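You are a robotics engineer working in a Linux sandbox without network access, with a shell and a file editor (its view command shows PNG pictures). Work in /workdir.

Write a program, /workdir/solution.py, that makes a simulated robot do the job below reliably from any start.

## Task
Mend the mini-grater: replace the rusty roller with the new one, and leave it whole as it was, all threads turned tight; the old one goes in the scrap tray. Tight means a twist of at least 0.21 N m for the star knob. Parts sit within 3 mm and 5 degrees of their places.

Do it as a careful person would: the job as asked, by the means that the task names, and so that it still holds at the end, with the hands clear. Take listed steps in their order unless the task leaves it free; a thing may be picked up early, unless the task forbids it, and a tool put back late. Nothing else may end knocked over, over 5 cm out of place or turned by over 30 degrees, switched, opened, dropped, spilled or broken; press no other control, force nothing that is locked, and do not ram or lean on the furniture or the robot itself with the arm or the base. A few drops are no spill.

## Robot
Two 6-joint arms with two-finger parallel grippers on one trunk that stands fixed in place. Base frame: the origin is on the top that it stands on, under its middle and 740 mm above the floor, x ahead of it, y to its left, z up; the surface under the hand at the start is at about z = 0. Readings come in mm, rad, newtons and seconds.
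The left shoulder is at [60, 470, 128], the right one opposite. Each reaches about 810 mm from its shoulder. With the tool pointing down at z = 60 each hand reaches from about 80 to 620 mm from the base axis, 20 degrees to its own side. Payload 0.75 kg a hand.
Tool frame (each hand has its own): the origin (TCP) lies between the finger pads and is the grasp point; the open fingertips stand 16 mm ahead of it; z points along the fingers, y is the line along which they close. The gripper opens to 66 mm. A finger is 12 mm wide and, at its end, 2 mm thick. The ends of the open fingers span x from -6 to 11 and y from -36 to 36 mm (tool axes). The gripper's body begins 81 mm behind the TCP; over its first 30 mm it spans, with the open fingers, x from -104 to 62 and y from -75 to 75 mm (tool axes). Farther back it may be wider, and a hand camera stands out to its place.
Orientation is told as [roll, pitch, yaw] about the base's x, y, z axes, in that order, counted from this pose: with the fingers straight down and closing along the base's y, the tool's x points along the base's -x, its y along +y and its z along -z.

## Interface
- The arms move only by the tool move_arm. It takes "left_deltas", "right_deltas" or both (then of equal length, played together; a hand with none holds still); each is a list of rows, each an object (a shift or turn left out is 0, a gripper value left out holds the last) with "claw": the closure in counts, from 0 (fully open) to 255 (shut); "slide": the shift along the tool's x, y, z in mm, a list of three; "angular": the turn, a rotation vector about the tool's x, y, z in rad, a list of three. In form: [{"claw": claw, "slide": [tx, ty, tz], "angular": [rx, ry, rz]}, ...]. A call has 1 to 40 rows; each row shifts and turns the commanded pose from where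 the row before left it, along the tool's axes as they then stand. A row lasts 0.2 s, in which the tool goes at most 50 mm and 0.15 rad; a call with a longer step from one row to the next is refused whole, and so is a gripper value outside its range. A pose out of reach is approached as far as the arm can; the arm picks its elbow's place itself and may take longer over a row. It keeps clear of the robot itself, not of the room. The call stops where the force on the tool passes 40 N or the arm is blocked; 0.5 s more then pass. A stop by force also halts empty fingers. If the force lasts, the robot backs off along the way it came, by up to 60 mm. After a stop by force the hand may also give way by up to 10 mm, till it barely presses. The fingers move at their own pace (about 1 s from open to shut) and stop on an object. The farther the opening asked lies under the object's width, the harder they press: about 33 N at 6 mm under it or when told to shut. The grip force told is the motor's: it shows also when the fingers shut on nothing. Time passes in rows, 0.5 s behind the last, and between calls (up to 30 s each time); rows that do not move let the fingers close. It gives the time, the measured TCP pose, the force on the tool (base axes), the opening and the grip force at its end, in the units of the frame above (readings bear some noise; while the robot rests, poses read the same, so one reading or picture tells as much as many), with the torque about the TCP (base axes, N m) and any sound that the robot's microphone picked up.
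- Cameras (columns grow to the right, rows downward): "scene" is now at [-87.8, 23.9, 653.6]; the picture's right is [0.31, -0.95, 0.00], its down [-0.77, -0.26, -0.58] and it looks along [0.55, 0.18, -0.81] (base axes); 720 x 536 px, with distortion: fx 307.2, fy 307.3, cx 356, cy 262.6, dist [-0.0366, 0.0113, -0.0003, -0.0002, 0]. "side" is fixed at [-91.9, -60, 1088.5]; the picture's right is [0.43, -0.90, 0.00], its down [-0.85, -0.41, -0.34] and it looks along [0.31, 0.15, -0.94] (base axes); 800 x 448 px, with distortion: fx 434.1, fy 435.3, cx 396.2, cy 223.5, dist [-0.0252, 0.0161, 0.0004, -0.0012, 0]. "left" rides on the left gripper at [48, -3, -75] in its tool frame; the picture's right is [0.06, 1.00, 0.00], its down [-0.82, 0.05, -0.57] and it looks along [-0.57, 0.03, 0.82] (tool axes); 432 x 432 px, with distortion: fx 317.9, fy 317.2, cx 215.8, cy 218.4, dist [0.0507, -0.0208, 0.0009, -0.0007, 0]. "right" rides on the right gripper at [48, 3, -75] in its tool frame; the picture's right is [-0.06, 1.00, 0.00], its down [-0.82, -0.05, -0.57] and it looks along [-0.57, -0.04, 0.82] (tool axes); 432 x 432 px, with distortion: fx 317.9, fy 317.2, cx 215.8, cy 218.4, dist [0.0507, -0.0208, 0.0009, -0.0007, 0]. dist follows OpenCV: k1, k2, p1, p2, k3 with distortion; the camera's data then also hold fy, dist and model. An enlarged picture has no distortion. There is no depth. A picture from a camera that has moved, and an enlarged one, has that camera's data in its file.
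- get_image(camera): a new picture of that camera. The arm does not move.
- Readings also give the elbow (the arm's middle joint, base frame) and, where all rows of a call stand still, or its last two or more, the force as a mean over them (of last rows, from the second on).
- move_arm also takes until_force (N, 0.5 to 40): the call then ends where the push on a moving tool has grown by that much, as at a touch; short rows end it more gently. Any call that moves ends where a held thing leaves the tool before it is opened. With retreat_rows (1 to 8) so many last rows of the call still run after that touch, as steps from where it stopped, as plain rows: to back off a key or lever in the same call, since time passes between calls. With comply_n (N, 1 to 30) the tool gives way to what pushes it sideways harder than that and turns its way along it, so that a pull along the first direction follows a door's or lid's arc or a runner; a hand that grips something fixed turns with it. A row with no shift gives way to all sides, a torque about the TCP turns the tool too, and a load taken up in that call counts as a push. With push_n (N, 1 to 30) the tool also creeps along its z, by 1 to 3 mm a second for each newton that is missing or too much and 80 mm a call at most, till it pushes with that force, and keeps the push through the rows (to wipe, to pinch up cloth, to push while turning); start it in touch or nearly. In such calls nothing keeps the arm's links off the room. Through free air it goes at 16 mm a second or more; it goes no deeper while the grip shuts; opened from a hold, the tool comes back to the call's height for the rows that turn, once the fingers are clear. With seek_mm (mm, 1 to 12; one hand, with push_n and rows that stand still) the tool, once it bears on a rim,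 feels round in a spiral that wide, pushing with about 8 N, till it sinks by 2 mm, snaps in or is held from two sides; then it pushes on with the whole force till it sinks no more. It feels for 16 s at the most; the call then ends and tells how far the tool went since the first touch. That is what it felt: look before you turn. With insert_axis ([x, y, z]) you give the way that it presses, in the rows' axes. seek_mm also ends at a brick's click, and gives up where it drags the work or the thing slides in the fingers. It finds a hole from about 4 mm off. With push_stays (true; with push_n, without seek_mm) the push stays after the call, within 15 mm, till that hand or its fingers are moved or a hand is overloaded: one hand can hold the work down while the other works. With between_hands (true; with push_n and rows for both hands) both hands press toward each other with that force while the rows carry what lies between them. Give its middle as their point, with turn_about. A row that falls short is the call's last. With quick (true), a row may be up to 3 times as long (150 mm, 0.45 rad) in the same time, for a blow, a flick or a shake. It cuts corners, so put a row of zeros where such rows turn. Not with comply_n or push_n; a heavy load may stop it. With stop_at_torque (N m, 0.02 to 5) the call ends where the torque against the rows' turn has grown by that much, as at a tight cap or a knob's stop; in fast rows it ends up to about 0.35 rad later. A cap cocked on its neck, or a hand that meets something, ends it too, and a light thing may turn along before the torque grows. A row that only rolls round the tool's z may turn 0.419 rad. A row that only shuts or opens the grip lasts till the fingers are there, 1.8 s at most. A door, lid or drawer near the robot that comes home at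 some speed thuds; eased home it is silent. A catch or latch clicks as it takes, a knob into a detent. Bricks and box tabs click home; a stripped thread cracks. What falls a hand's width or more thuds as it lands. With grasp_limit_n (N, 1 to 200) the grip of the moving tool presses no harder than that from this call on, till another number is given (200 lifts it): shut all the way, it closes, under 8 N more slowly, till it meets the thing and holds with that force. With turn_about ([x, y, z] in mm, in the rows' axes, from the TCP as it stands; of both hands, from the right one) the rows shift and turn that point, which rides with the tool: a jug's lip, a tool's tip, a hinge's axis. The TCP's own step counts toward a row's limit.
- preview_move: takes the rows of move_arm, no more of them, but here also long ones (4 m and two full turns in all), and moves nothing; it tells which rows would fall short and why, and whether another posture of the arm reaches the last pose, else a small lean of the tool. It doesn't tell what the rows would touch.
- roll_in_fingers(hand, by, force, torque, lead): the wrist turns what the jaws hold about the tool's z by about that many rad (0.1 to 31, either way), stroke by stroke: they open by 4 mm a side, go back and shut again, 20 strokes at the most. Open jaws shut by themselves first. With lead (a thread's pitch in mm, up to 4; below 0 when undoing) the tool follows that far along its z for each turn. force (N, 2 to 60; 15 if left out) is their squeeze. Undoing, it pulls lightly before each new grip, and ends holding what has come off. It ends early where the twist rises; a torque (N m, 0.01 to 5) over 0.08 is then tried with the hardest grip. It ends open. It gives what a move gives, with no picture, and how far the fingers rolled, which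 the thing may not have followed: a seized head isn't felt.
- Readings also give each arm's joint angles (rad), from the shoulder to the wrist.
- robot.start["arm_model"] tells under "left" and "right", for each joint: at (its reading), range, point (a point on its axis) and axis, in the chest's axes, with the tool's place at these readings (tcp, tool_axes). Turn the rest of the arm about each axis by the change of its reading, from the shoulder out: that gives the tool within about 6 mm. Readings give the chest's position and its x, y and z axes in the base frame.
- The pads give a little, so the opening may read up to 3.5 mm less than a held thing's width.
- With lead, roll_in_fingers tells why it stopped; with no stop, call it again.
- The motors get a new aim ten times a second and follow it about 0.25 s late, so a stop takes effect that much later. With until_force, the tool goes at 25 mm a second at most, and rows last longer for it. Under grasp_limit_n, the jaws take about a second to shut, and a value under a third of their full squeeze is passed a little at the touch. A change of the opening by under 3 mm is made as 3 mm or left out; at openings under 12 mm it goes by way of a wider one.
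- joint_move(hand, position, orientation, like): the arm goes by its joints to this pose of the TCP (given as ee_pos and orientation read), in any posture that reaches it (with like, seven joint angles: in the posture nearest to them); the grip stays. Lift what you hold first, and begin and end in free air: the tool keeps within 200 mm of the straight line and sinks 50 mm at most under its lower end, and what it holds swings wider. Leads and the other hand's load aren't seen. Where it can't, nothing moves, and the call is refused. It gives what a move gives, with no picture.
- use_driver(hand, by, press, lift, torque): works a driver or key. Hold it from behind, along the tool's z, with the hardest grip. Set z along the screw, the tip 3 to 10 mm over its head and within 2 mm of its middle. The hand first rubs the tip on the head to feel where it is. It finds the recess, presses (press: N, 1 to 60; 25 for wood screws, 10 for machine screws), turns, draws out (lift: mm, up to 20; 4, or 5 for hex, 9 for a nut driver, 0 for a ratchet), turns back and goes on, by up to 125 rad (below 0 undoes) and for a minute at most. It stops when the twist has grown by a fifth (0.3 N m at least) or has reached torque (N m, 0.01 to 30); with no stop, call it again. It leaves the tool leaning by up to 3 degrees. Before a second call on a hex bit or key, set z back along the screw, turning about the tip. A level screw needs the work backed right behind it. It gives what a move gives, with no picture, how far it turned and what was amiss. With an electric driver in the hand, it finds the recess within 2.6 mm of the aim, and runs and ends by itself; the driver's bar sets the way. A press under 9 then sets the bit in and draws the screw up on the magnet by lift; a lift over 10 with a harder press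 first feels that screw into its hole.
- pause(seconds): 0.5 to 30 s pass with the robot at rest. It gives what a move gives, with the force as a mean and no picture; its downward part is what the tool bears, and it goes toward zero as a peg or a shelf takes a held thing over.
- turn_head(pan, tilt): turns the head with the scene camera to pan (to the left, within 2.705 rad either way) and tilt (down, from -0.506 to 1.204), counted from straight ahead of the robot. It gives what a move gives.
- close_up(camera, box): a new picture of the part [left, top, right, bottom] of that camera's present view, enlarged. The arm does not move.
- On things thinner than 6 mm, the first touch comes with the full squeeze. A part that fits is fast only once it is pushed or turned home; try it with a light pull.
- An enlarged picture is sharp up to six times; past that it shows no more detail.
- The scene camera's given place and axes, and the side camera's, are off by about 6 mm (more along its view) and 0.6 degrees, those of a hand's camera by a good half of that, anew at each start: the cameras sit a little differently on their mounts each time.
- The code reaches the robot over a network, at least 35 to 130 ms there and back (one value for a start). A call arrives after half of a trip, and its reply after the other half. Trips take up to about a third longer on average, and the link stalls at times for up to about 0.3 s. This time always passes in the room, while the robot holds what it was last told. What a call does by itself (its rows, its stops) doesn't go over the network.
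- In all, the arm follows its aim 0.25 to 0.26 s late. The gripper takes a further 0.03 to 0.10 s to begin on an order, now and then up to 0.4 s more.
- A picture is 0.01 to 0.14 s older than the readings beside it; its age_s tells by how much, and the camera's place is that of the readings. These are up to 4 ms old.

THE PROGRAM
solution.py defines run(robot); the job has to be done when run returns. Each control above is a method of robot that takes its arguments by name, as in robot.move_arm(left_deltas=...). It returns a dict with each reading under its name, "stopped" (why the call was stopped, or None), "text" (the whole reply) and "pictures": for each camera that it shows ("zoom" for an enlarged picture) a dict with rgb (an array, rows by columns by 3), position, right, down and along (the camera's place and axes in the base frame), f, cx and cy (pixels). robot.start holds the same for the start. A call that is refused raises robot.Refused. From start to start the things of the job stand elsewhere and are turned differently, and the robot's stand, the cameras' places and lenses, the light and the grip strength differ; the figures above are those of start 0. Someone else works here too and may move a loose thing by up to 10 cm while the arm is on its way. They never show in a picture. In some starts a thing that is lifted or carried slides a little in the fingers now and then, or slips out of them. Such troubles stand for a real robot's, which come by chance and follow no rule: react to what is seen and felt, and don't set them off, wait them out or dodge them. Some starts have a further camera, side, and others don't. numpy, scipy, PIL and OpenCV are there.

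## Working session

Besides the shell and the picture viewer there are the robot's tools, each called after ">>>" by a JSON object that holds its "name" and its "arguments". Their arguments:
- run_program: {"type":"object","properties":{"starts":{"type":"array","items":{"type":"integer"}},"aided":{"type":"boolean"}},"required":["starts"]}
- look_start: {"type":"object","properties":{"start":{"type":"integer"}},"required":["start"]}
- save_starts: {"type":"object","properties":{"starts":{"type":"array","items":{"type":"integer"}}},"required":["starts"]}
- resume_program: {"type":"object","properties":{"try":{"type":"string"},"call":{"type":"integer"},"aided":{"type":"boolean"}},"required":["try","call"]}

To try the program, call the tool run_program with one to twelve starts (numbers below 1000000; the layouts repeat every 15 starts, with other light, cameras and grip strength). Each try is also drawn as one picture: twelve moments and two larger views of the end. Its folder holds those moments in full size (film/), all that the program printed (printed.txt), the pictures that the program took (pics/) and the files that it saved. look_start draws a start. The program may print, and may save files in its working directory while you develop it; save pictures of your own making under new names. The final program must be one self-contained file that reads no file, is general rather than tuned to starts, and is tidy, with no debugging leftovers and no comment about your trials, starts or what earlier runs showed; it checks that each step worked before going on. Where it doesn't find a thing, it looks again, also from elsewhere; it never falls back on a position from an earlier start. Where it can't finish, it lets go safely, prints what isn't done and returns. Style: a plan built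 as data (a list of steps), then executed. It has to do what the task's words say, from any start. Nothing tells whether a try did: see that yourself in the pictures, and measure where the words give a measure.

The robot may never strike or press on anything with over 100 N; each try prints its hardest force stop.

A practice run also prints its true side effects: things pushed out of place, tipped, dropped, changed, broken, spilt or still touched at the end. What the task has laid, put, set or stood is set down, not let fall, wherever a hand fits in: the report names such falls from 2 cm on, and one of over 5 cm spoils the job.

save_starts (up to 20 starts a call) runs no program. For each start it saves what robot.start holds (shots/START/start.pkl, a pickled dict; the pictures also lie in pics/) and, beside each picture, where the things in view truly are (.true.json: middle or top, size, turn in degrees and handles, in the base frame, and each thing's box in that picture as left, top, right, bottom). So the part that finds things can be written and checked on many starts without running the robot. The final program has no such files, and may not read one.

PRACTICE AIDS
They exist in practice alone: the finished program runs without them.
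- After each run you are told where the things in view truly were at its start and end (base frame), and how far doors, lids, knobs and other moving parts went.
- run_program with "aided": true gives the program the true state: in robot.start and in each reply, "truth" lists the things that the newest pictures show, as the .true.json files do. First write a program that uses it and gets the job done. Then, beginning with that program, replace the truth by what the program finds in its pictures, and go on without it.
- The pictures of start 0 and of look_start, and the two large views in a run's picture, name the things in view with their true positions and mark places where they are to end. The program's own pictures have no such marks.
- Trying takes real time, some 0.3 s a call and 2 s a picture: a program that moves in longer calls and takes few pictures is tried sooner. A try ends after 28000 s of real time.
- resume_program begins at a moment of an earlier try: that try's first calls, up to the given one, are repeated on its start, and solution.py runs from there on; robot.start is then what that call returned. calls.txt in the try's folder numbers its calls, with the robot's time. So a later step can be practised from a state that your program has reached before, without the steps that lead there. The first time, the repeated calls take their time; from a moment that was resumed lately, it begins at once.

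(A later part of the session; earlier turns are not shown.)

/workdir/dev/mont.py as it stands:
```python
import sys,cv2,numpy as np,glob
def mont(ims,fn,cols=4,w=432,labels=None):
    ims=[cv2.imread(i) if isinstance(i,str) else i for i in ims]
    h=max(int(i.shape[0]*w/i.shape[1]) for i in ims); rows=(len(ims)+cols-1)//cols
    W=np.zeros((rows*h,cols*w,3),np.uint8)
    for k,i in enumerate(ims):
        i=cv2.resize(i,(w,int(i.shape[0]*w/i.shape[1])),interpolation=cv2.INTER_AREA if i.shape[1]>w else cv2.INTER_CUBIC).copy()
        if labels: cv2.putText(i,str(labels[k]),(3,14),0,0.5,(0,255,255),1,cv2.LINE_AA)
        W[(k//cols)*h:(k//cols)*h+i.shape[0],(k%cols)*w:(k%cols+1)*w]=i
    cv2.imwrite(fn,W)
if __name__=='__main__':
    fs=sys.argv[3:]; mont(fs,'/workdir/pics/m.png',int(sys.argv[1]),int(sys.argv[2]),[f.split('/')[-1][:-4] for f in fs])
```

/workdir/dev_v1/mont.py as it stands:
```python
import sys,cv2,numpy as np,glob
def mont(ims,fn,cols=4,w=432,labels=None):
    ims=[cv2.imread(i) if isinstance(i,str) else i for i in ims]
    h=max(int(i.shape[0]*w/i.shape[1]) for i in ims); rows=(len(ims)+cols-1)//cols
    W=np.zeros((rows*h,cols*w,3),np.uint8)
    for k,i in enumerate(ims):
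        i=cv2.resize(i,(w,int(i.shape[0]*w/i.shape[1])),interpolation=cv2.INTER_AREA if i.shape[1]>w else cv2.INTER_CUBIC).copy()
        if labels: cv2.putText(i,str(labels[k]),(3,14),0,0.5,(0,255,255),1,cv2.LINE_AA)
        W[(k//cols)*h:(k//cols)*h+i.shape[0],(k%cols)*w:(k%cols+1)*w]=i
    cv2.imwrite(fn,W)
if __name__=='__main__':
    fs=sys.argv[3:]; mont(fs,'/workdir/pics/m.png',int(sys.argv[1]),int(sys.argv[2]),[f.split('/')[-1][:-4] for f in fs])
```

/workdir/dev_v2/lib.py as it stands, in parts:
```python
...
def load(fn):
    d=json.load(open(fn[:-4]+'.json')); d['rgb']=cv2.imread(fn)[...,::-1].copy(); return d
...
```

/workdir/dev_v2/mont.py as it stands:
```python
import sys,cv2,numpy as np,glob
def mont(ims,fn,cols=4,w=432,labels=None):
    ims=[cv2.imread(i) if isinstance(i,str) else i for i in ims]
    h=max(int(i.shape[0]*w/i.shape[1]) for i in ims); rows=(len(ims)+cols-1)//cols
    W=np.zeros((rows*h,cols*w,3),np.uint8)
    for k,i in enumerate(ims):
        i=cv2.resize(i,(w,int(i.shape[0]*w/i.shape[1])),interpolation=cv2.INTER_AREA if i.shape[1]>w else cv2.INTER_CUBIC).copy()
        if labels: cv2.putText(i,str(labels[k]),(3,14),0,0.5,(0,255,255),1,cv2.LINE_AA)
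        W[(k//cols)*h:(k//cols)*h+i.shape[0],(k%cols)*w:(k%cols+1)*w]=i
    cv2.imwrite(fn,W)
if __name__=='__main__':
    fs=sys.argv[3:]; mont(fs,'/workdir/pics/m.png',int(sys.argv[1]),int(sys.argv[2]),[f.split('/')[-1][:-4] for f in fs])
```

View /workdir/runs/042_start214/film.png

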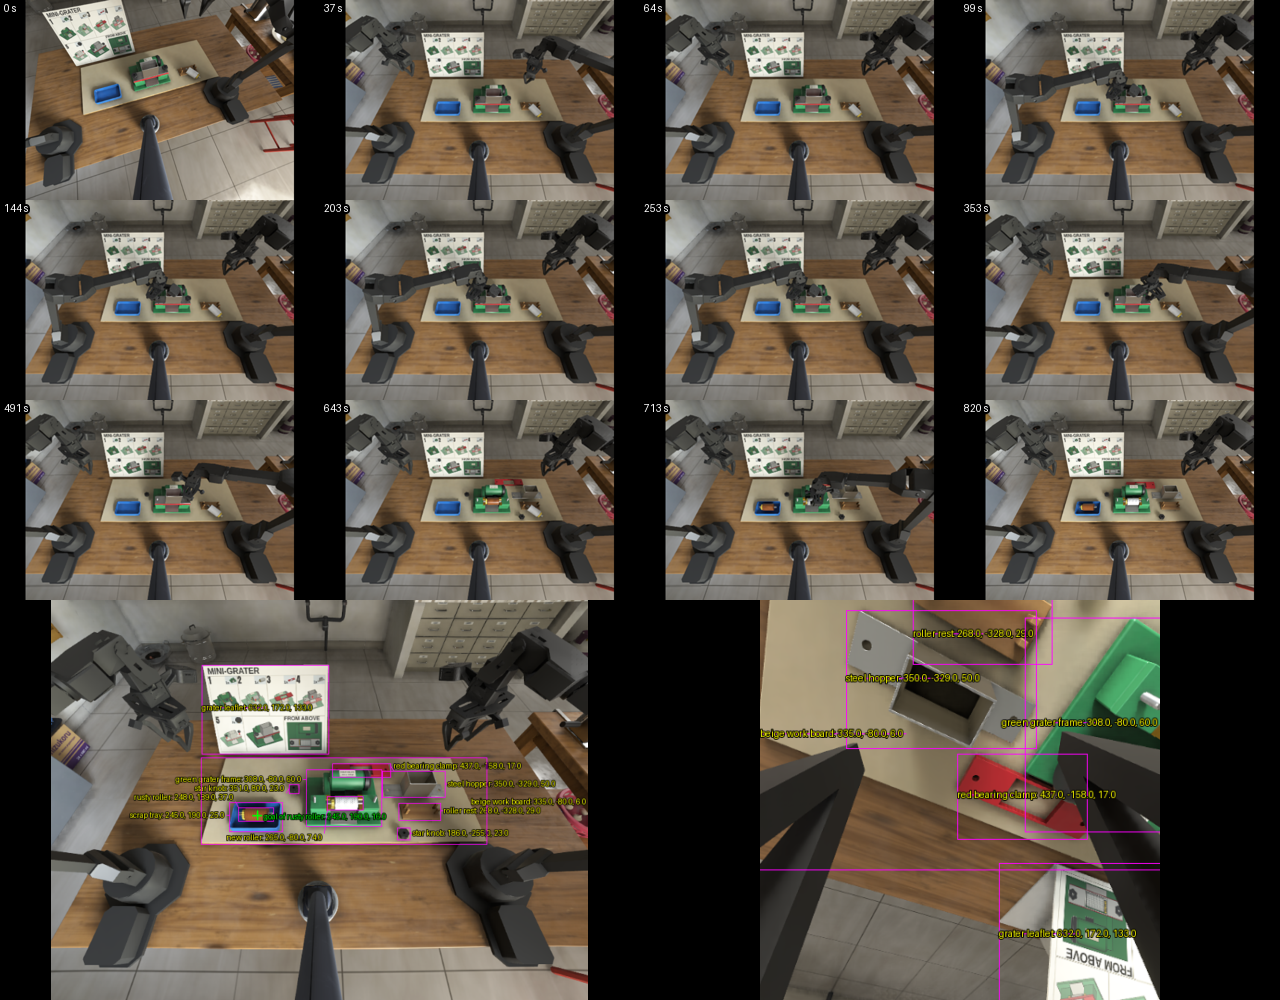

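```bash
cd /workdir; ls runs/042_start214/ runs/042_start214/film; ls runs/042_start214/pics | grep png | tr '\n' ' ' | cut -c1-1800; python3 - <<'E'
import json,glob,numpy as np
for s in (214,215):
    print(s)
    for f in sorted(glob.glob(f'/workdir/runs/042_start{s}/pics/*zoom*.json')):
        d=json.load(open(f)); p=np.array(d['position'])
        if p[0]>380 and p[2]<300: print(f[-22:],np.round(p),np.round(d['along'],2))
E
```

```text
runs/042_start214/:
calls.txt
film
film.png
pics
printed.txt
solution.py

runs/042_start214/film:
00_0s.png
01_37s.png
02_64s.png
03_99s.png
04_144s.png
05_203s.png
06_253s.png
07_353s.png
08_491s.png
09_643s.png
10_713s.png
11_820s.png
000_left.png 000_right.png 000_scene.png 000_side.png 005_zoom.png 006_zoom.png 007_zoom.png 011_zoom.png 014_zoom.png 016_zoom.png 018_zoom.png 021_zoom.png 023_zoom.png 028_zoom.png 031_zoom.png 033_zoom.png 035_zoom.png 038_zoom.png 040_zoom.png 043_zoom.png 044_zoom.png 045_zoom.png 047_zoom.png 048_zoom.png 049_zoom.png 050_zoom.png 052_zoom.png 053_zoom.png 056_zoom.png 171_zoom.png 176_zoom.png 185_zoom.png 188_zoom.png 286_zoom.png 290_zoom.png 297_zoom.png 302_zoom.png 312_zoom.png 316_zoom.png 323_zoom.png 327_zoom.png 345_zoom.png 350_zoom.png 357_zoom.png 363_zoom.png 370_zoom.png 376_zoom.png 378_zoom.png 380_zoom.png 388_zoom.png 394_zoom.png 396_zoom.png 402_zoom.png 409_zoom.png 410_zoom.png 412_zoom.png 413_zoom.png 419_zoom.png 427_zoom.png 428_zoom.png 433_zoom.png 435_zoom.png 436_zoom.png 437_zoom.png 440_zoom.png 441_zoom.png 442_zoom.png 443_zoom.png 444_zoom.png 445_zoom.png 446_zoom.png 447_zoom.png 448_zoom.png 449_zoom.png 451_zoom.png 452_zoom.png 453_zoom.png 454_zoom.png 455_zoom.png 456_zoom.png 457_zoom.png 458_zoom.png 459_zoom.png 460_zoom.png 461_zoom.png 462_zoom.png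 463_zoom.png 464_zoom.png 465_zoom.png 466_zoom.png 467_zoom.png 468_zoom.png 469_zoom.png 470_zoom.png 471_zoom.png 472_zoom.png 473_zoom.png 474_zoom.png 475_zoom.png 476_zoom.png 478_zoom.png 479_zoom.png 480_zoom.png 481_zoom.png 482_zoom.png 483_zoom.png 484_zoom.png 485_zoom.png 486_zoom.png 
214
214/pics/350_zoom.json [ 459. -265.  128.] [ 0.05  0.53 -0.85]
214/pics/357_zoom.json [ 459. -265.  143.] [ 0.07  0.55 -0.83]
214/pics/433_zoom.json [ 459. -265.  139.] [ 0.05  0.53 -0.85]
214/pics/435_zoom.json [ 459. -260.  133.] [ 0.04  0.53 -0.85]
214/pics/436_zoom.json [ 459. -260.  132.] [ 0.04  0.53 -0.85]
214/pics/437_zoom.json [ 459. -260.  131.] [ 0.04  0.53 -0.85]
215
215/pics/305_zoom.json [ 458. -407.  130.] [ 0.02  0.64 -0.77]
215/pics/313_zoom.json [ 458. -409.  140.] [ 0.04  0.64 -0.77]
215/pics/358_zoom.json [ 464. -262.  127.] [ 0.01  0.6  -0.8 ]
215/pics/365_zoom.json [ 465. -262.  143.] [ 0.02  0.61 -0.79]
215/pics/441_zoom.json [ 465. -263.  138.] [ 0.   0.6 -0.8]
215/pics/442_zoom.json [ 465. -263.  138.] [ 0.   0.6 -0.8]
215/pics/443_zoom.json [ 466. -262.  138.] [ 0.01  0.6  -0.8 ]
```

```bash
cd /workdir; P=runs/042_start214/pics; Q=runs/042_start215/pics; python3 dev/mont.py 4 400 $P/357_zoom.png $P/433_zoom.png $P/435_zoom.png $P/437_zoom.png $Q/365_zoom.png $Q/441_zoom.png $Q/443_zoom.png $Q/44[6-9]_zoom.png
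```

```text
(no output)
```

View /workdir/pics/m.png

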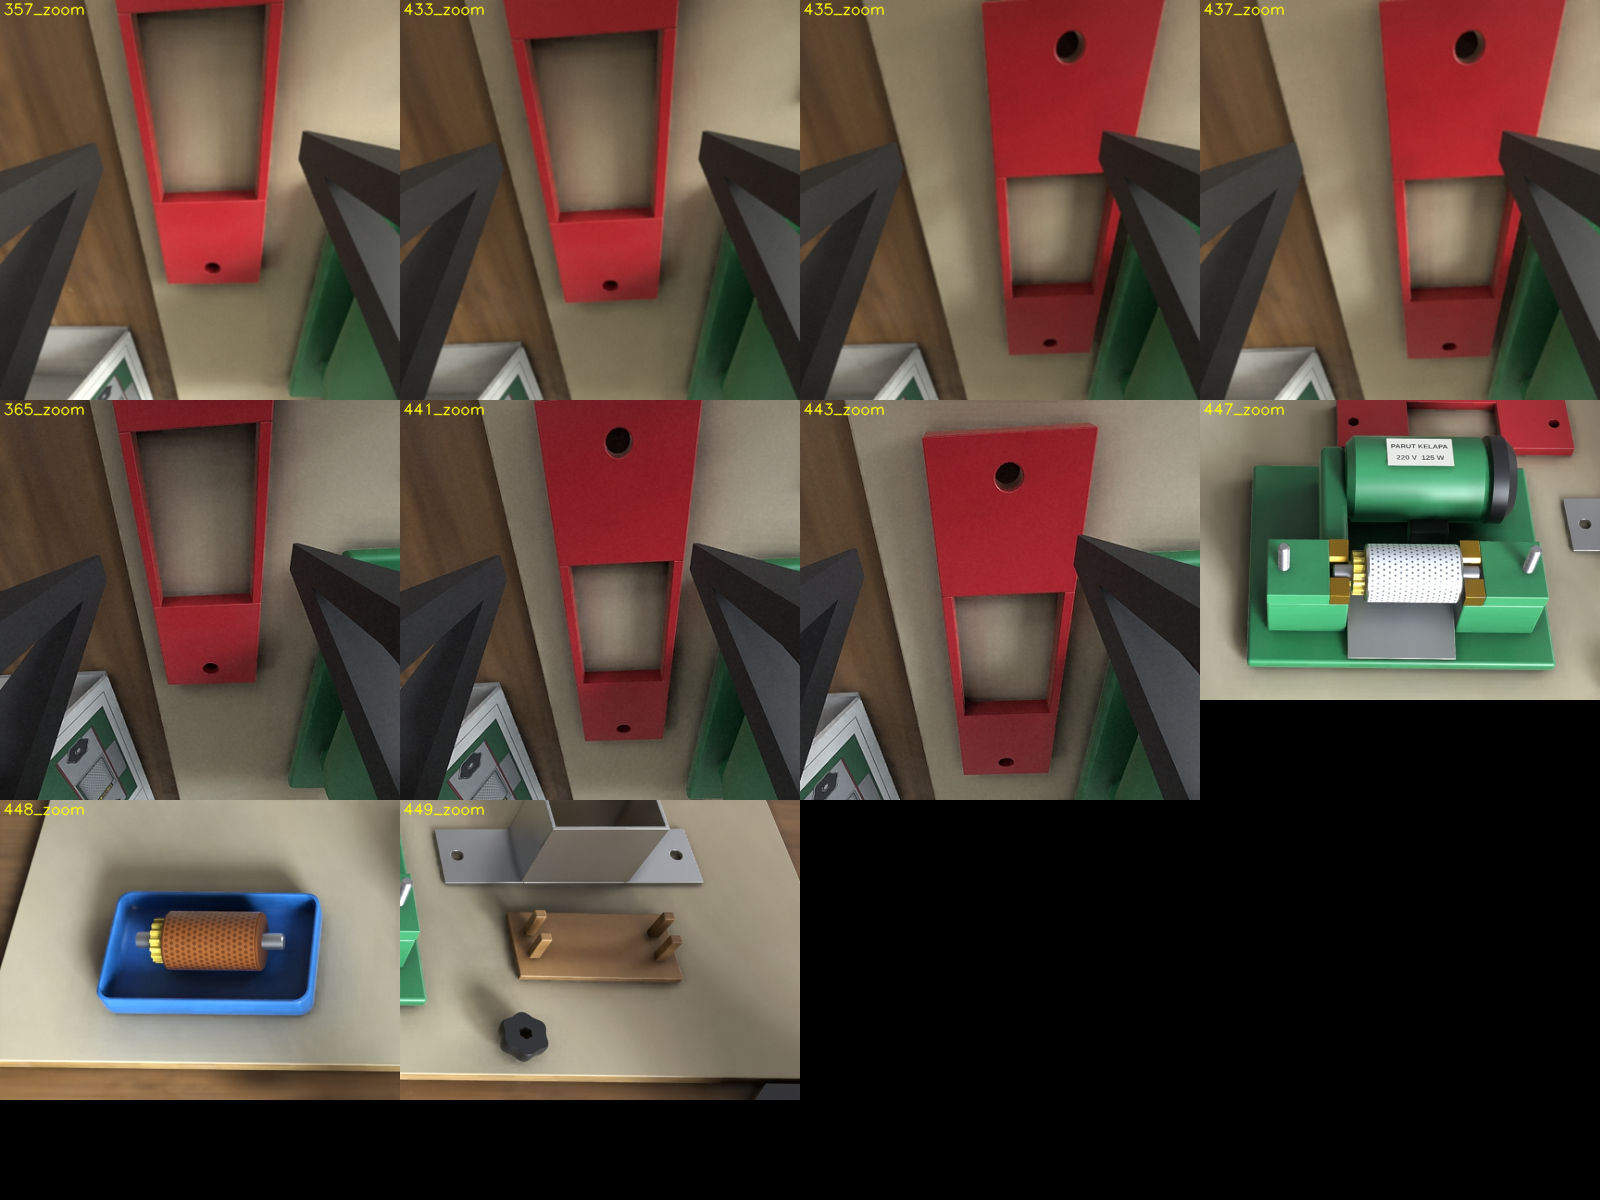

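```bash
cd /workdir; wc -l dev/*.py solution.py; cat dev/e_cell.py
```

```text
    89 dev/a_geom.py
   319 dev/b_vision.py
    35 dev/ba.py
    49 dev/base0.py
   161 dev/c_shapes.py
    10 dev/ck.py
   423 dev/d_arm.py
    59 dev/dbg.py
   352 dev/e_cell.py
   159 dev/f_find.py
    24 dev/final.py
   342 dev/g_work.py
   175 dev/h_plan.py
    47 dev/lib.py
    93 dev/mock.py
    12 dev/mont.py
    19 dev/plot.py
    15 dev/t1.py
    28 dev/t10.py
    13 dev/t11.py
     5 dev/t12.py
     9 dev/t13.py
    13 dev/t14.py
    19 dev/t15.py
    21 dev/t16.py
    19 dev/t17.py
    11 dev/t18.py
    33 dev/t2.py
    43 dev/t3.py
    42 dev/t4.py
    13 dev/t5.py
    36 dev/t6.py
     8 dev/t7.py
    71 dev/t8.py
    17 dev/t9.py
    11 dev/tr.py
    37 dev/x1.py
    17 dev/x2.py
    16 dev/x3.py
    72 dev/x4.py
    25 dev/x5.py
    18 dev/x6.py
    37 dev/x7.py
    40 dev/x8.py
    12 dev/y1.py
    13 dev/y2.py
    15 dev/y3.py
     5 dev/y4.py
    10 dev/z_run.py
  2007 solution.py
  5119 total


# ---------------------------------------------------------------- what stands on the table

THREAD = 7.0          # a knob rises this far before it leaves its thread
STROKE = 60 * DEG     # the wrist turns a knob this far between two grips
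TIGHT = 0.3           # N m beyond free running: safely over the 0.21 asked for
APPROACH = 36.0       # the hand looks from this far above where it grips
WORKPLACE = np.array([[30.0, -680.0], [540.0, 680.0]])   # corners of the part of the table that the hands reach


def lattice(xs, ys, z):
    return [(x, y, z) for x in xs for y in ys]


class Thing:
    """Something on the table. T is its pose as last seen, and sure tells whether it is thought to be there still.

    paint: points that show each of its colours; foot: how far its origin lies above what it rests on;
    period: the turn after which it looks the same; tilts: the turns about its y axis with which it may lie on
    level ground; leans: those about its x axis with which it may lean on something else."""

    mounted, tilts, leans = False, (0,), ()

    def __init__(self, name, shape, paint=None, foot=0.0, period=180):
        self.name, self.shape, self.paint, self.foot, self.period = name, shape, paint or {}, foot, period * DEG
        self.bulk, self.T, self.sure = shape.bulk(), None, False
        self.radius = np.linalg.norm(self.bulk[:, :2], axis=1).max()

    def resting(self, rotation):
        """The thing, turned like that, on the plane z = 0."""
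        upright = rotation[2, 2] > 0.99
        return pose([0, 0, self.foot if upright else -(self.bulk @ rotation[2]).min()], rotation)

    def settled(self, T):
        """A fitted pose without the slight tilt that only the fit lends it."""
        return flat(T[:3, 3], heading(T, 1) - np.pi / 2) if tilt(T) < 6 * DEG else T

    def seen_at(self, T):
        self.T, self.sure = self.settled(T), True

    def twins(self, T):
        """Other poses in which it looks much the same as at T."""
        return []

    def spin(self, T):
        """Covariance of a turn about its own axis that nothing keeps it from."""
        return np.zeros((6, 6))

    def tint(self, view, T, shifts=np.zeros((1, 3))):
        """How well the view shows the thing's colours where it would stand at T, shifted by each of the shifts."""
        if not self.paint:
            return np.full(len(shifts), 0.5)
        likeness = [view.likeness(colour, apply(T, points) + shifts[:, None]) for colour, points in self.paint.items()]
        return np.hstack(likeness).mean(1)


class Part(Thing):
    """A part of the grater.

    seat: its origin in the grater; entry: how far above that it meets the grater; hold: the TCP's height above its
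    origin; width: the opening at which it is gripped; opening: that with which the fingers come and go;
    aside, rise: from its seat to the middle of its play along the grater, and up to where nothing holds it;
    tolerance: how far off its seat it may seem to be."""

    aside, rise, tolerance, leans = 0.0, 0.0, 3.5, (18, 38)

    def __init__(self, name, shape, seat, entry, hold, width, opening, **looks):
        super().__init__(name, shape, **looks)
        self.seat, self.entry, self.hold, self.width, self.opening = flat(seat), entry, hold, width, opening
        self.mounted, self.grip = True, None

    def aloft(self, T):
        """Whether at T it would lie or lean on something other than the ground."""
        return apply(T, self.bulk)[:, 2].min() > BOARD + 8 or abs(T[2, 1]) > 0.2

    def grips(self):
        """The ways to take it, each as its pose in the tool's frame."""
        return [inv(tool([0, 0, self.hold], yaw * DEG)) for yaw in (-90, 90)]

    def pinched(self):
        """In its present grip: the point of it that lies midway between the pads, and their distance."""
        return self.bulk.mean(0), self.width

    def drawn_back(self, T, distance):
        """The tool's pose that far back on its way to a grip at T."""
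        return raised(T, distance)


class Hopper(Part):
    """Lying on its side it is too wide for the fingers; then they reach into its mouth and take an end wall."""

    tilts, WALL = (0, 90), 41.05

    def __init__(self):
        super().__init__("hopper", hopper_shape(), (0, 0, SEAT + 10), 17, 66, 51.5, OPEN)

    def on_its_side(self):
        return abs(self.T[2, 0]) > 0.75

    def grips(self):
        if not self.on_its_side():
            return super().grips()
        upper = flat([0, 0, 0], np.pi * (self.T[2, 0] < 0))
        return [inv(upper @ tool([-13, y, 64], yaw * DEG, lean * DEG) @ pose([-TIP_X, 0, -TIP]))
                for y in (-self.WALL, self.WALL) for yaw, lean in ((180, 48), (0, -38))]

    def pinched(self):
        if abs(self.grip[1, 1]) < 0.7:
            return super().pinched()
        return [0, np.copysign(self.WALL, inv(self.grip)[1, 3]), 64], 2.0

    def drawn_back(self, T, distance):
        return T @ pose([0, 0, -distance]) if self.on_its_side() else raised(T, distance)


class Roller(Part):
    aside, tolerance, leans = -0.7, 2.6, (-22, 22)

    def __init__(self, name, colour):
        paint = {colour: lattice((-8, 8), (-24, -4, 14), 8), "yellow": lattice((-9, 0, 9), (35,), 11)}
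        super().__init__(name, roller_shape(), (0, 0, 74), 14, 4, 41.3, 54, paint=paint, foot=21.25, period=360)

    def settled(self, T):
        across = unit(np.cross(T[:3, 1], UP))
        return pose(T[:3, 3], np.column_stack([across, T[:3, 1], np.cross(across, T[:3, 1])]))

    def twins(self, T):
        return [T @ flat([0, -8.75, 0], np.pi)]

    def grips(self):
        return [inv(tool([0, y, self.hold], yaw * DEG, lean * DEG))
                for y in (-18, -3, 12) for lean in range(-30, 31, 6) for yaw in (-90, 90)]


class Knob(Part):
    rise, tilts, leans = THREAD, (0, 43, 90, 180), ()

    def __init__(self, name, side):
        paint = {"black": lattice((-8, 0, 8), (-8, 0, 8), 15)}
        super().__init__(name, knob_shape(), (0, side * STUD, 93), 15, 21, 31.3, 46, paint=paint, period=60)
        self.strokes = 0

    def spin(self, T):
        axis = np.r_[0, 0, 0, T[:3, 2]]
        return np.outer(axis, axis) * (20 * DEG) ** 2

    def across(self, T, yaw, lean, depth):
        """The tool with the star of the knob at T between its pads, that far ahead of the TCP."""
        return tool(apply(T, [0, 0, 14.7]), yaw, lean) @ pose([-TIP_X, 0, -depth])

    def grips(self):
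        """Straight from above if it stands upright; else across its axis, with the tool leaning."""
        standing = abs(self.T[2, 2]) > 0.98
        yaws = np.arange(0, 360, 30) * DEG if standing else heading(self.T, 2) + np.array([0, np.pi])
        leaning = [self.across(self.T, yaw, lean * DEG, depth)
                   for yaw in yaws for lean in range(-48, 49, 16 if standing else 8) for depth in (8, 14)]
        straight = [inv(tool([0, 0, self.hold], yaw * DEG)) for yaw in range(0, 360, 15)] if tilt(self.T) < 25 * DEG else []
        return straight + [inv(T) @ self.T for T in leaning if tilt(self.T) > 25 * DEG or tilt(T) < 179 * DEG]


def parts():
    red = lattice((-16, 16), (-90, -55, 55, 90), 10)
    return [Knob("left knob", 1), Knob("right knob", -1), Hopper(),
            Part("clamp", clamp_shape(), (0, 0, SEAT), 27, 16.3, 55.4, OPEN, paint={"red": red}),
            Roller("rusty roller", "rust"), Roller("new roller", "white")]


def furnishings():
    green = lattice((-40,), (-100, -60, 60, 100), 25) + lattice((120,), (-105, 105), 25) + lattice((94,), (-55, 25), 94)
    return [Thing("grater", frame_shape(), {"green": green}, -BOARD, 360),
            Thing("board", board_shape(), {"beige": lattice((-150, 150), range(-400, 401, 200), 0)}),
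            Thing("tray", tray_shape(), {"blue": lattice((-25, 25), (-55, 0, 55), 15)}),
            Thing("roller rest", rest_shape(), {"wood": lattice((-20, 20), (-50, 0, 50), 5),
                                                "beige": lattice((-42, 42), (-70, 70), 0)})]


class Relief:
    """How high the things stand over each spot of the table."""

    CELL, CORNER, SIZE = 3.0, np.array([-150.0, -800.0]), (320, 534)

    def __init__(self, things):
        heights = np.full(self.SIZE, -100, np.float32)
        for thing in things:
            points = apply(thing.T, thing.bulk)
            low, high = self.cells(points.min(0) - 5), self.cells(points.max(0) + 5)
            grid = np.mgrid[low[0]:high[0] + 1, low[1]:high[1] + 1].reshape(2, -1).T
            above = np.column_stack([grid * self.CELL + self.CORNER, np.full(len(grid), 400.0)])
            entry = thing.shape.entry(apply(inv(thing.T), above), np.tile(-400 * thing.T[2, :3], (len(grid), 1)))
            np.maximum.at(heights, tuple(grid.T), 400 * (1 - np.minimum(entry, 1.25)))
            np.maximum.at(heights, tuple(self.cells(points).T), points[:, 2])
        self.widened = {0: heights}

    def cells(self, points):
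        return np.clip(np.round((points[..., :2] - self.CORNER) / self.CELL).astype(int), 0, np.array(self.SIZE) - 1)

    def heights(self, points, margin=0):
        """The greatest height of what stands within the margin of each point."""
        if margin not in self.widened:
            disc = cv2.getStructuringElement(cv2.MORPH_ELLIPSE, (2 * round(margin / self.CELL) + 1,) * 2)
            self.widened[margin] = cv2.dilate(self.widened[0], disc)
        cells = self.cells(points)
        return self.widened[margin][cells[..., 0], cells[..., 1]]

    def headroom(self, points, margin):
        return float((points[:, 2] - self.heights(points, margin)).min())

    def clearance(self, points):
        """How far the points stay clear of the things, up to 24 mm; below 0 where they meet one."""
        for margin in (24, 18, 12, 9, 6, 3, 0):
            if self.headroom(points, margin) > min(margin, 10):
                return margin
        return -10


class Cell:
    """The robot and what it knows of the table."""

    def __init__(self, robot):
        self.hands, self.head = [Hand(robot, "left"), Hand(robot, "right")], Head(robot)
        self.frame, self.board, self.tray, self.rest = furnishings()
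        self.parts = {part.name: part for part in parts()}
        self.parts["new roller"].mounted = False

    def things(self, without=()):
        """All that is known to stand on the board or on the grater."""
        for part in self.parts.values():
            if part.mounted and self.frame.T is not None:
                part.T = self.frame.T @ part.seat
        return [thing for thing in (self.frame, self.tray, self.rest, *self.parts.values())
                if thing.T is not None and not self.holder(thing) and thing not in without]

    def assembled(self):
        """The frame and what is mounted on it, save the knobs: those may be turned any way."""
        return [self.frame] + [part for part in self.parts.values() if part.mounted and not isinstance(part, Knob)]

    def assembly(self):
        shape = Shape().join(self.frame.shape)
        for part in self.assembled()[1:]:
            shape.join(part.shape, part.seat)
        return shape

    def holder(self, thing):
        return next((hand for hand in self.hands if hand.load is thing), None)

    def free_pose(self, part):
        """The part's pose on the grater when nothing holds it there."""
        return self.frame.T @ nudged(part.seat, [0, part.aside, part.rise])

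    def ground(self, points):
        """The height of the board or the table under these points."""
        if self.board.T is None:
            return np.full(points.shape[:-1], BOARD)
        return BOARD * np.all(np.abs((points[..., :2] - self.board.T[:2, 3]) @ self.board.T[:2, :2]) < np.add(BOARD_HALF, 2), -1)

    # -- getting about

    def home(self, hand):
        return tool([300, hand.side * 330, 280], -hand.side * 30 * DEG)

    def travel(self, hand, T, width=None):
        """Takes the hand to T, with the other one out of the way."""
        for other in self.hands:
            if other is not hand:
                self.withdraw(other)
        self.route(hand, T, width)

    def withdraw(self, hand):
        if norm(gap(hand.pose, self.home(hand))[:3]) > 30:
            self.route(hand, self.home(hand))

    def route(self, hand, T, width=None):
        """Takes the hand to T: straight up, across as low as the things allow, and straight down."""
        relief, start = Relief(self.things()), hand.pose
        points = gripper_bulk(max(hand.width, width or 0))
        if hand.load:
            points = np.vstack([points, apply(hand.load.grip, hand.load.bulk)])
        first, last = hand.q, hand.joints_for(T)
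        shares = np.linspace(0, 1, 2 + int(norm(gap(T, start)[:2]) / 10 + np.abs(last - first).max() / 0.1))
        path = [pose(start[:3, 3] + s * gap(T, start)[:3], hand.modelled(first + s * (last - first), hand.errors)[:3, :3])
                for s in shares]
        swept = [apply(P, points) for P in path]
        lifts = np.array([max(0.0, 14 - relief.headroom(body, 15), BOARD + 8 - body[:, 2].min()) for body in swept])
        if len(path) <= 3:
            lifts[:] = 0
        corners, k = [0], 0
        while k < len(path) - 1:
            k = max(j for j in range(k + 1, len(path))
                    if np.all(lifts[k:j + 1] < np.interp(shares[k:j + 1], shares[[k, j]], lifts[[k, j]]) + 3))
            corners.append(k)
        stops = [hand.within_reach(raised(path[k], lifts[k])) for k in corners if lifts[k] > 2]
        log("   travel", hand.name, start[:3, 3], *[P[:3, 3] for P in stops], T[:3, 3])
        for P in stops + [T]:
            hand.move(P, width=width)

    # -- seeing

    def view(self, camera, subject=(), around=None):
        """A picture of a hand's or the head's camera, in which all but the subject is known to stand in the way."""
        view = camera.view(around)
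        view.screens += [(thing.shape, thing.T) for thing in self.things(subject) if thing.sure or thing.mounted]
        for hand in self.hands:
            if hand is not camera:
                view.screens.append((gripper_screen(hand.width), hand.pose))
            if hand.load and hand.load not in subject:
                view.screens.append((hand.load.shape, hand.pose @ hand.load.grip))
        return view

    def take_bearings(self, hand):
        return hand.take_bearings(self.assembly(), self.frame.T, self.view(hand, self.assembled()))

    def sight(self, hand, thing, off=4.0, turned=3.0):
        """Looks for a thing near its last pose; gives the pose in which it is seen, or None."""
        view = self.view(hand, [thing], apply(thing.T, thing.bulk))
        prior = np.linalg.inv(leeway(off, off, off / 2, turned / 1.5, turned / 1.5, turned) + thing.spin(thing.T))
        fit = search(thing.shape, thing.T, [view], prior)
        log("   sight", thing.name, round(fit.score, 2), fit.count, round(view.share(thing.shape, fit.T), 2), round(thing.tint(view, fit.T)[0], 2), show6(gap(fit.T, thing.T)))
        return fit.T if fit.score > 0.57 and fit.count > 30 else None

    def check_grip(self, hand):
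        """Makes sure that the part is still between the fingers, and measures how it sits there."""
        part = hand.load
        if not hand.holds():
            raise Trouble(f"the {part.name} is not in the fingers")
        T = hand.pose @ part.grip
        view = self.view(hand, [part], apply(T, part.bulk))
        lever = hand.carried(T) @ np.kron(np.eye(2), hand.pose[:3, :3])
        fits = []
        for slid in (1, 3):
            play = leeway(2.5 * slid, 0.6, 2.5 * slid, 2 if isinstance(part, Knob) else 0.6, 3 * slid, 0.5)
            fits.append(search(part.shape, T, [view], np.linalg.inv(lever @ play @ lever.T + part.spin(T))))
        fit = fits[int(fits[1].score > fits[0].score + 0.03)]
        log("   grip", part.name, hand.width, [round(f.score, 2) for f in fits], fit.count, show6(gap(inv(hand.pose) @ fit.T, part.grip)))
        if fit.score < 0.5:
            raise Trouble(f"the {part.name} is not seen in the fingers")
        part.grip = inv(hand.pose) @ fit.T

    def cross_check(self, hand):
        """Measures with the head's camera how the held part stands to the grater, whose studs it may hide from the hand's."""
        part, T = hand.load, hand.pose @ hand.load.grip
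        around = np.vstack([apply(T, part.bulk), apply(self.frame.T, lattice((-50, 25), (-115, 115), 20))])
        view = self.view(self.head, self.assembled() + [part], around)
        others = view.screens
        view.screens = others + [(part.shape, T)]
        grater = search(self.assembly(), self.frame.T, [view], spread(2, 2, 1, 0.2, 0.2, 0.4))
        view.T = self.frame.T @ inv(grater.T) @ view.T
        view.screens = others + [(self.assembly(), self.frame.T)]
        fit = refine(part.shape, T, [view], spread(0.6, 0.8, 0.6, 0.3, 0.2, 0.2))
        log("   cross", round(grater.score, 2), show6(gap(grater.T, self.frame.T)), round(fit.score, 2), fit.count, show6(gap(fit.T, T)))
        if min(grater.score, fit.score) > 0.55 and fit.count > 40:
            part.grip = inv(hand.pose) @ fit.T
```

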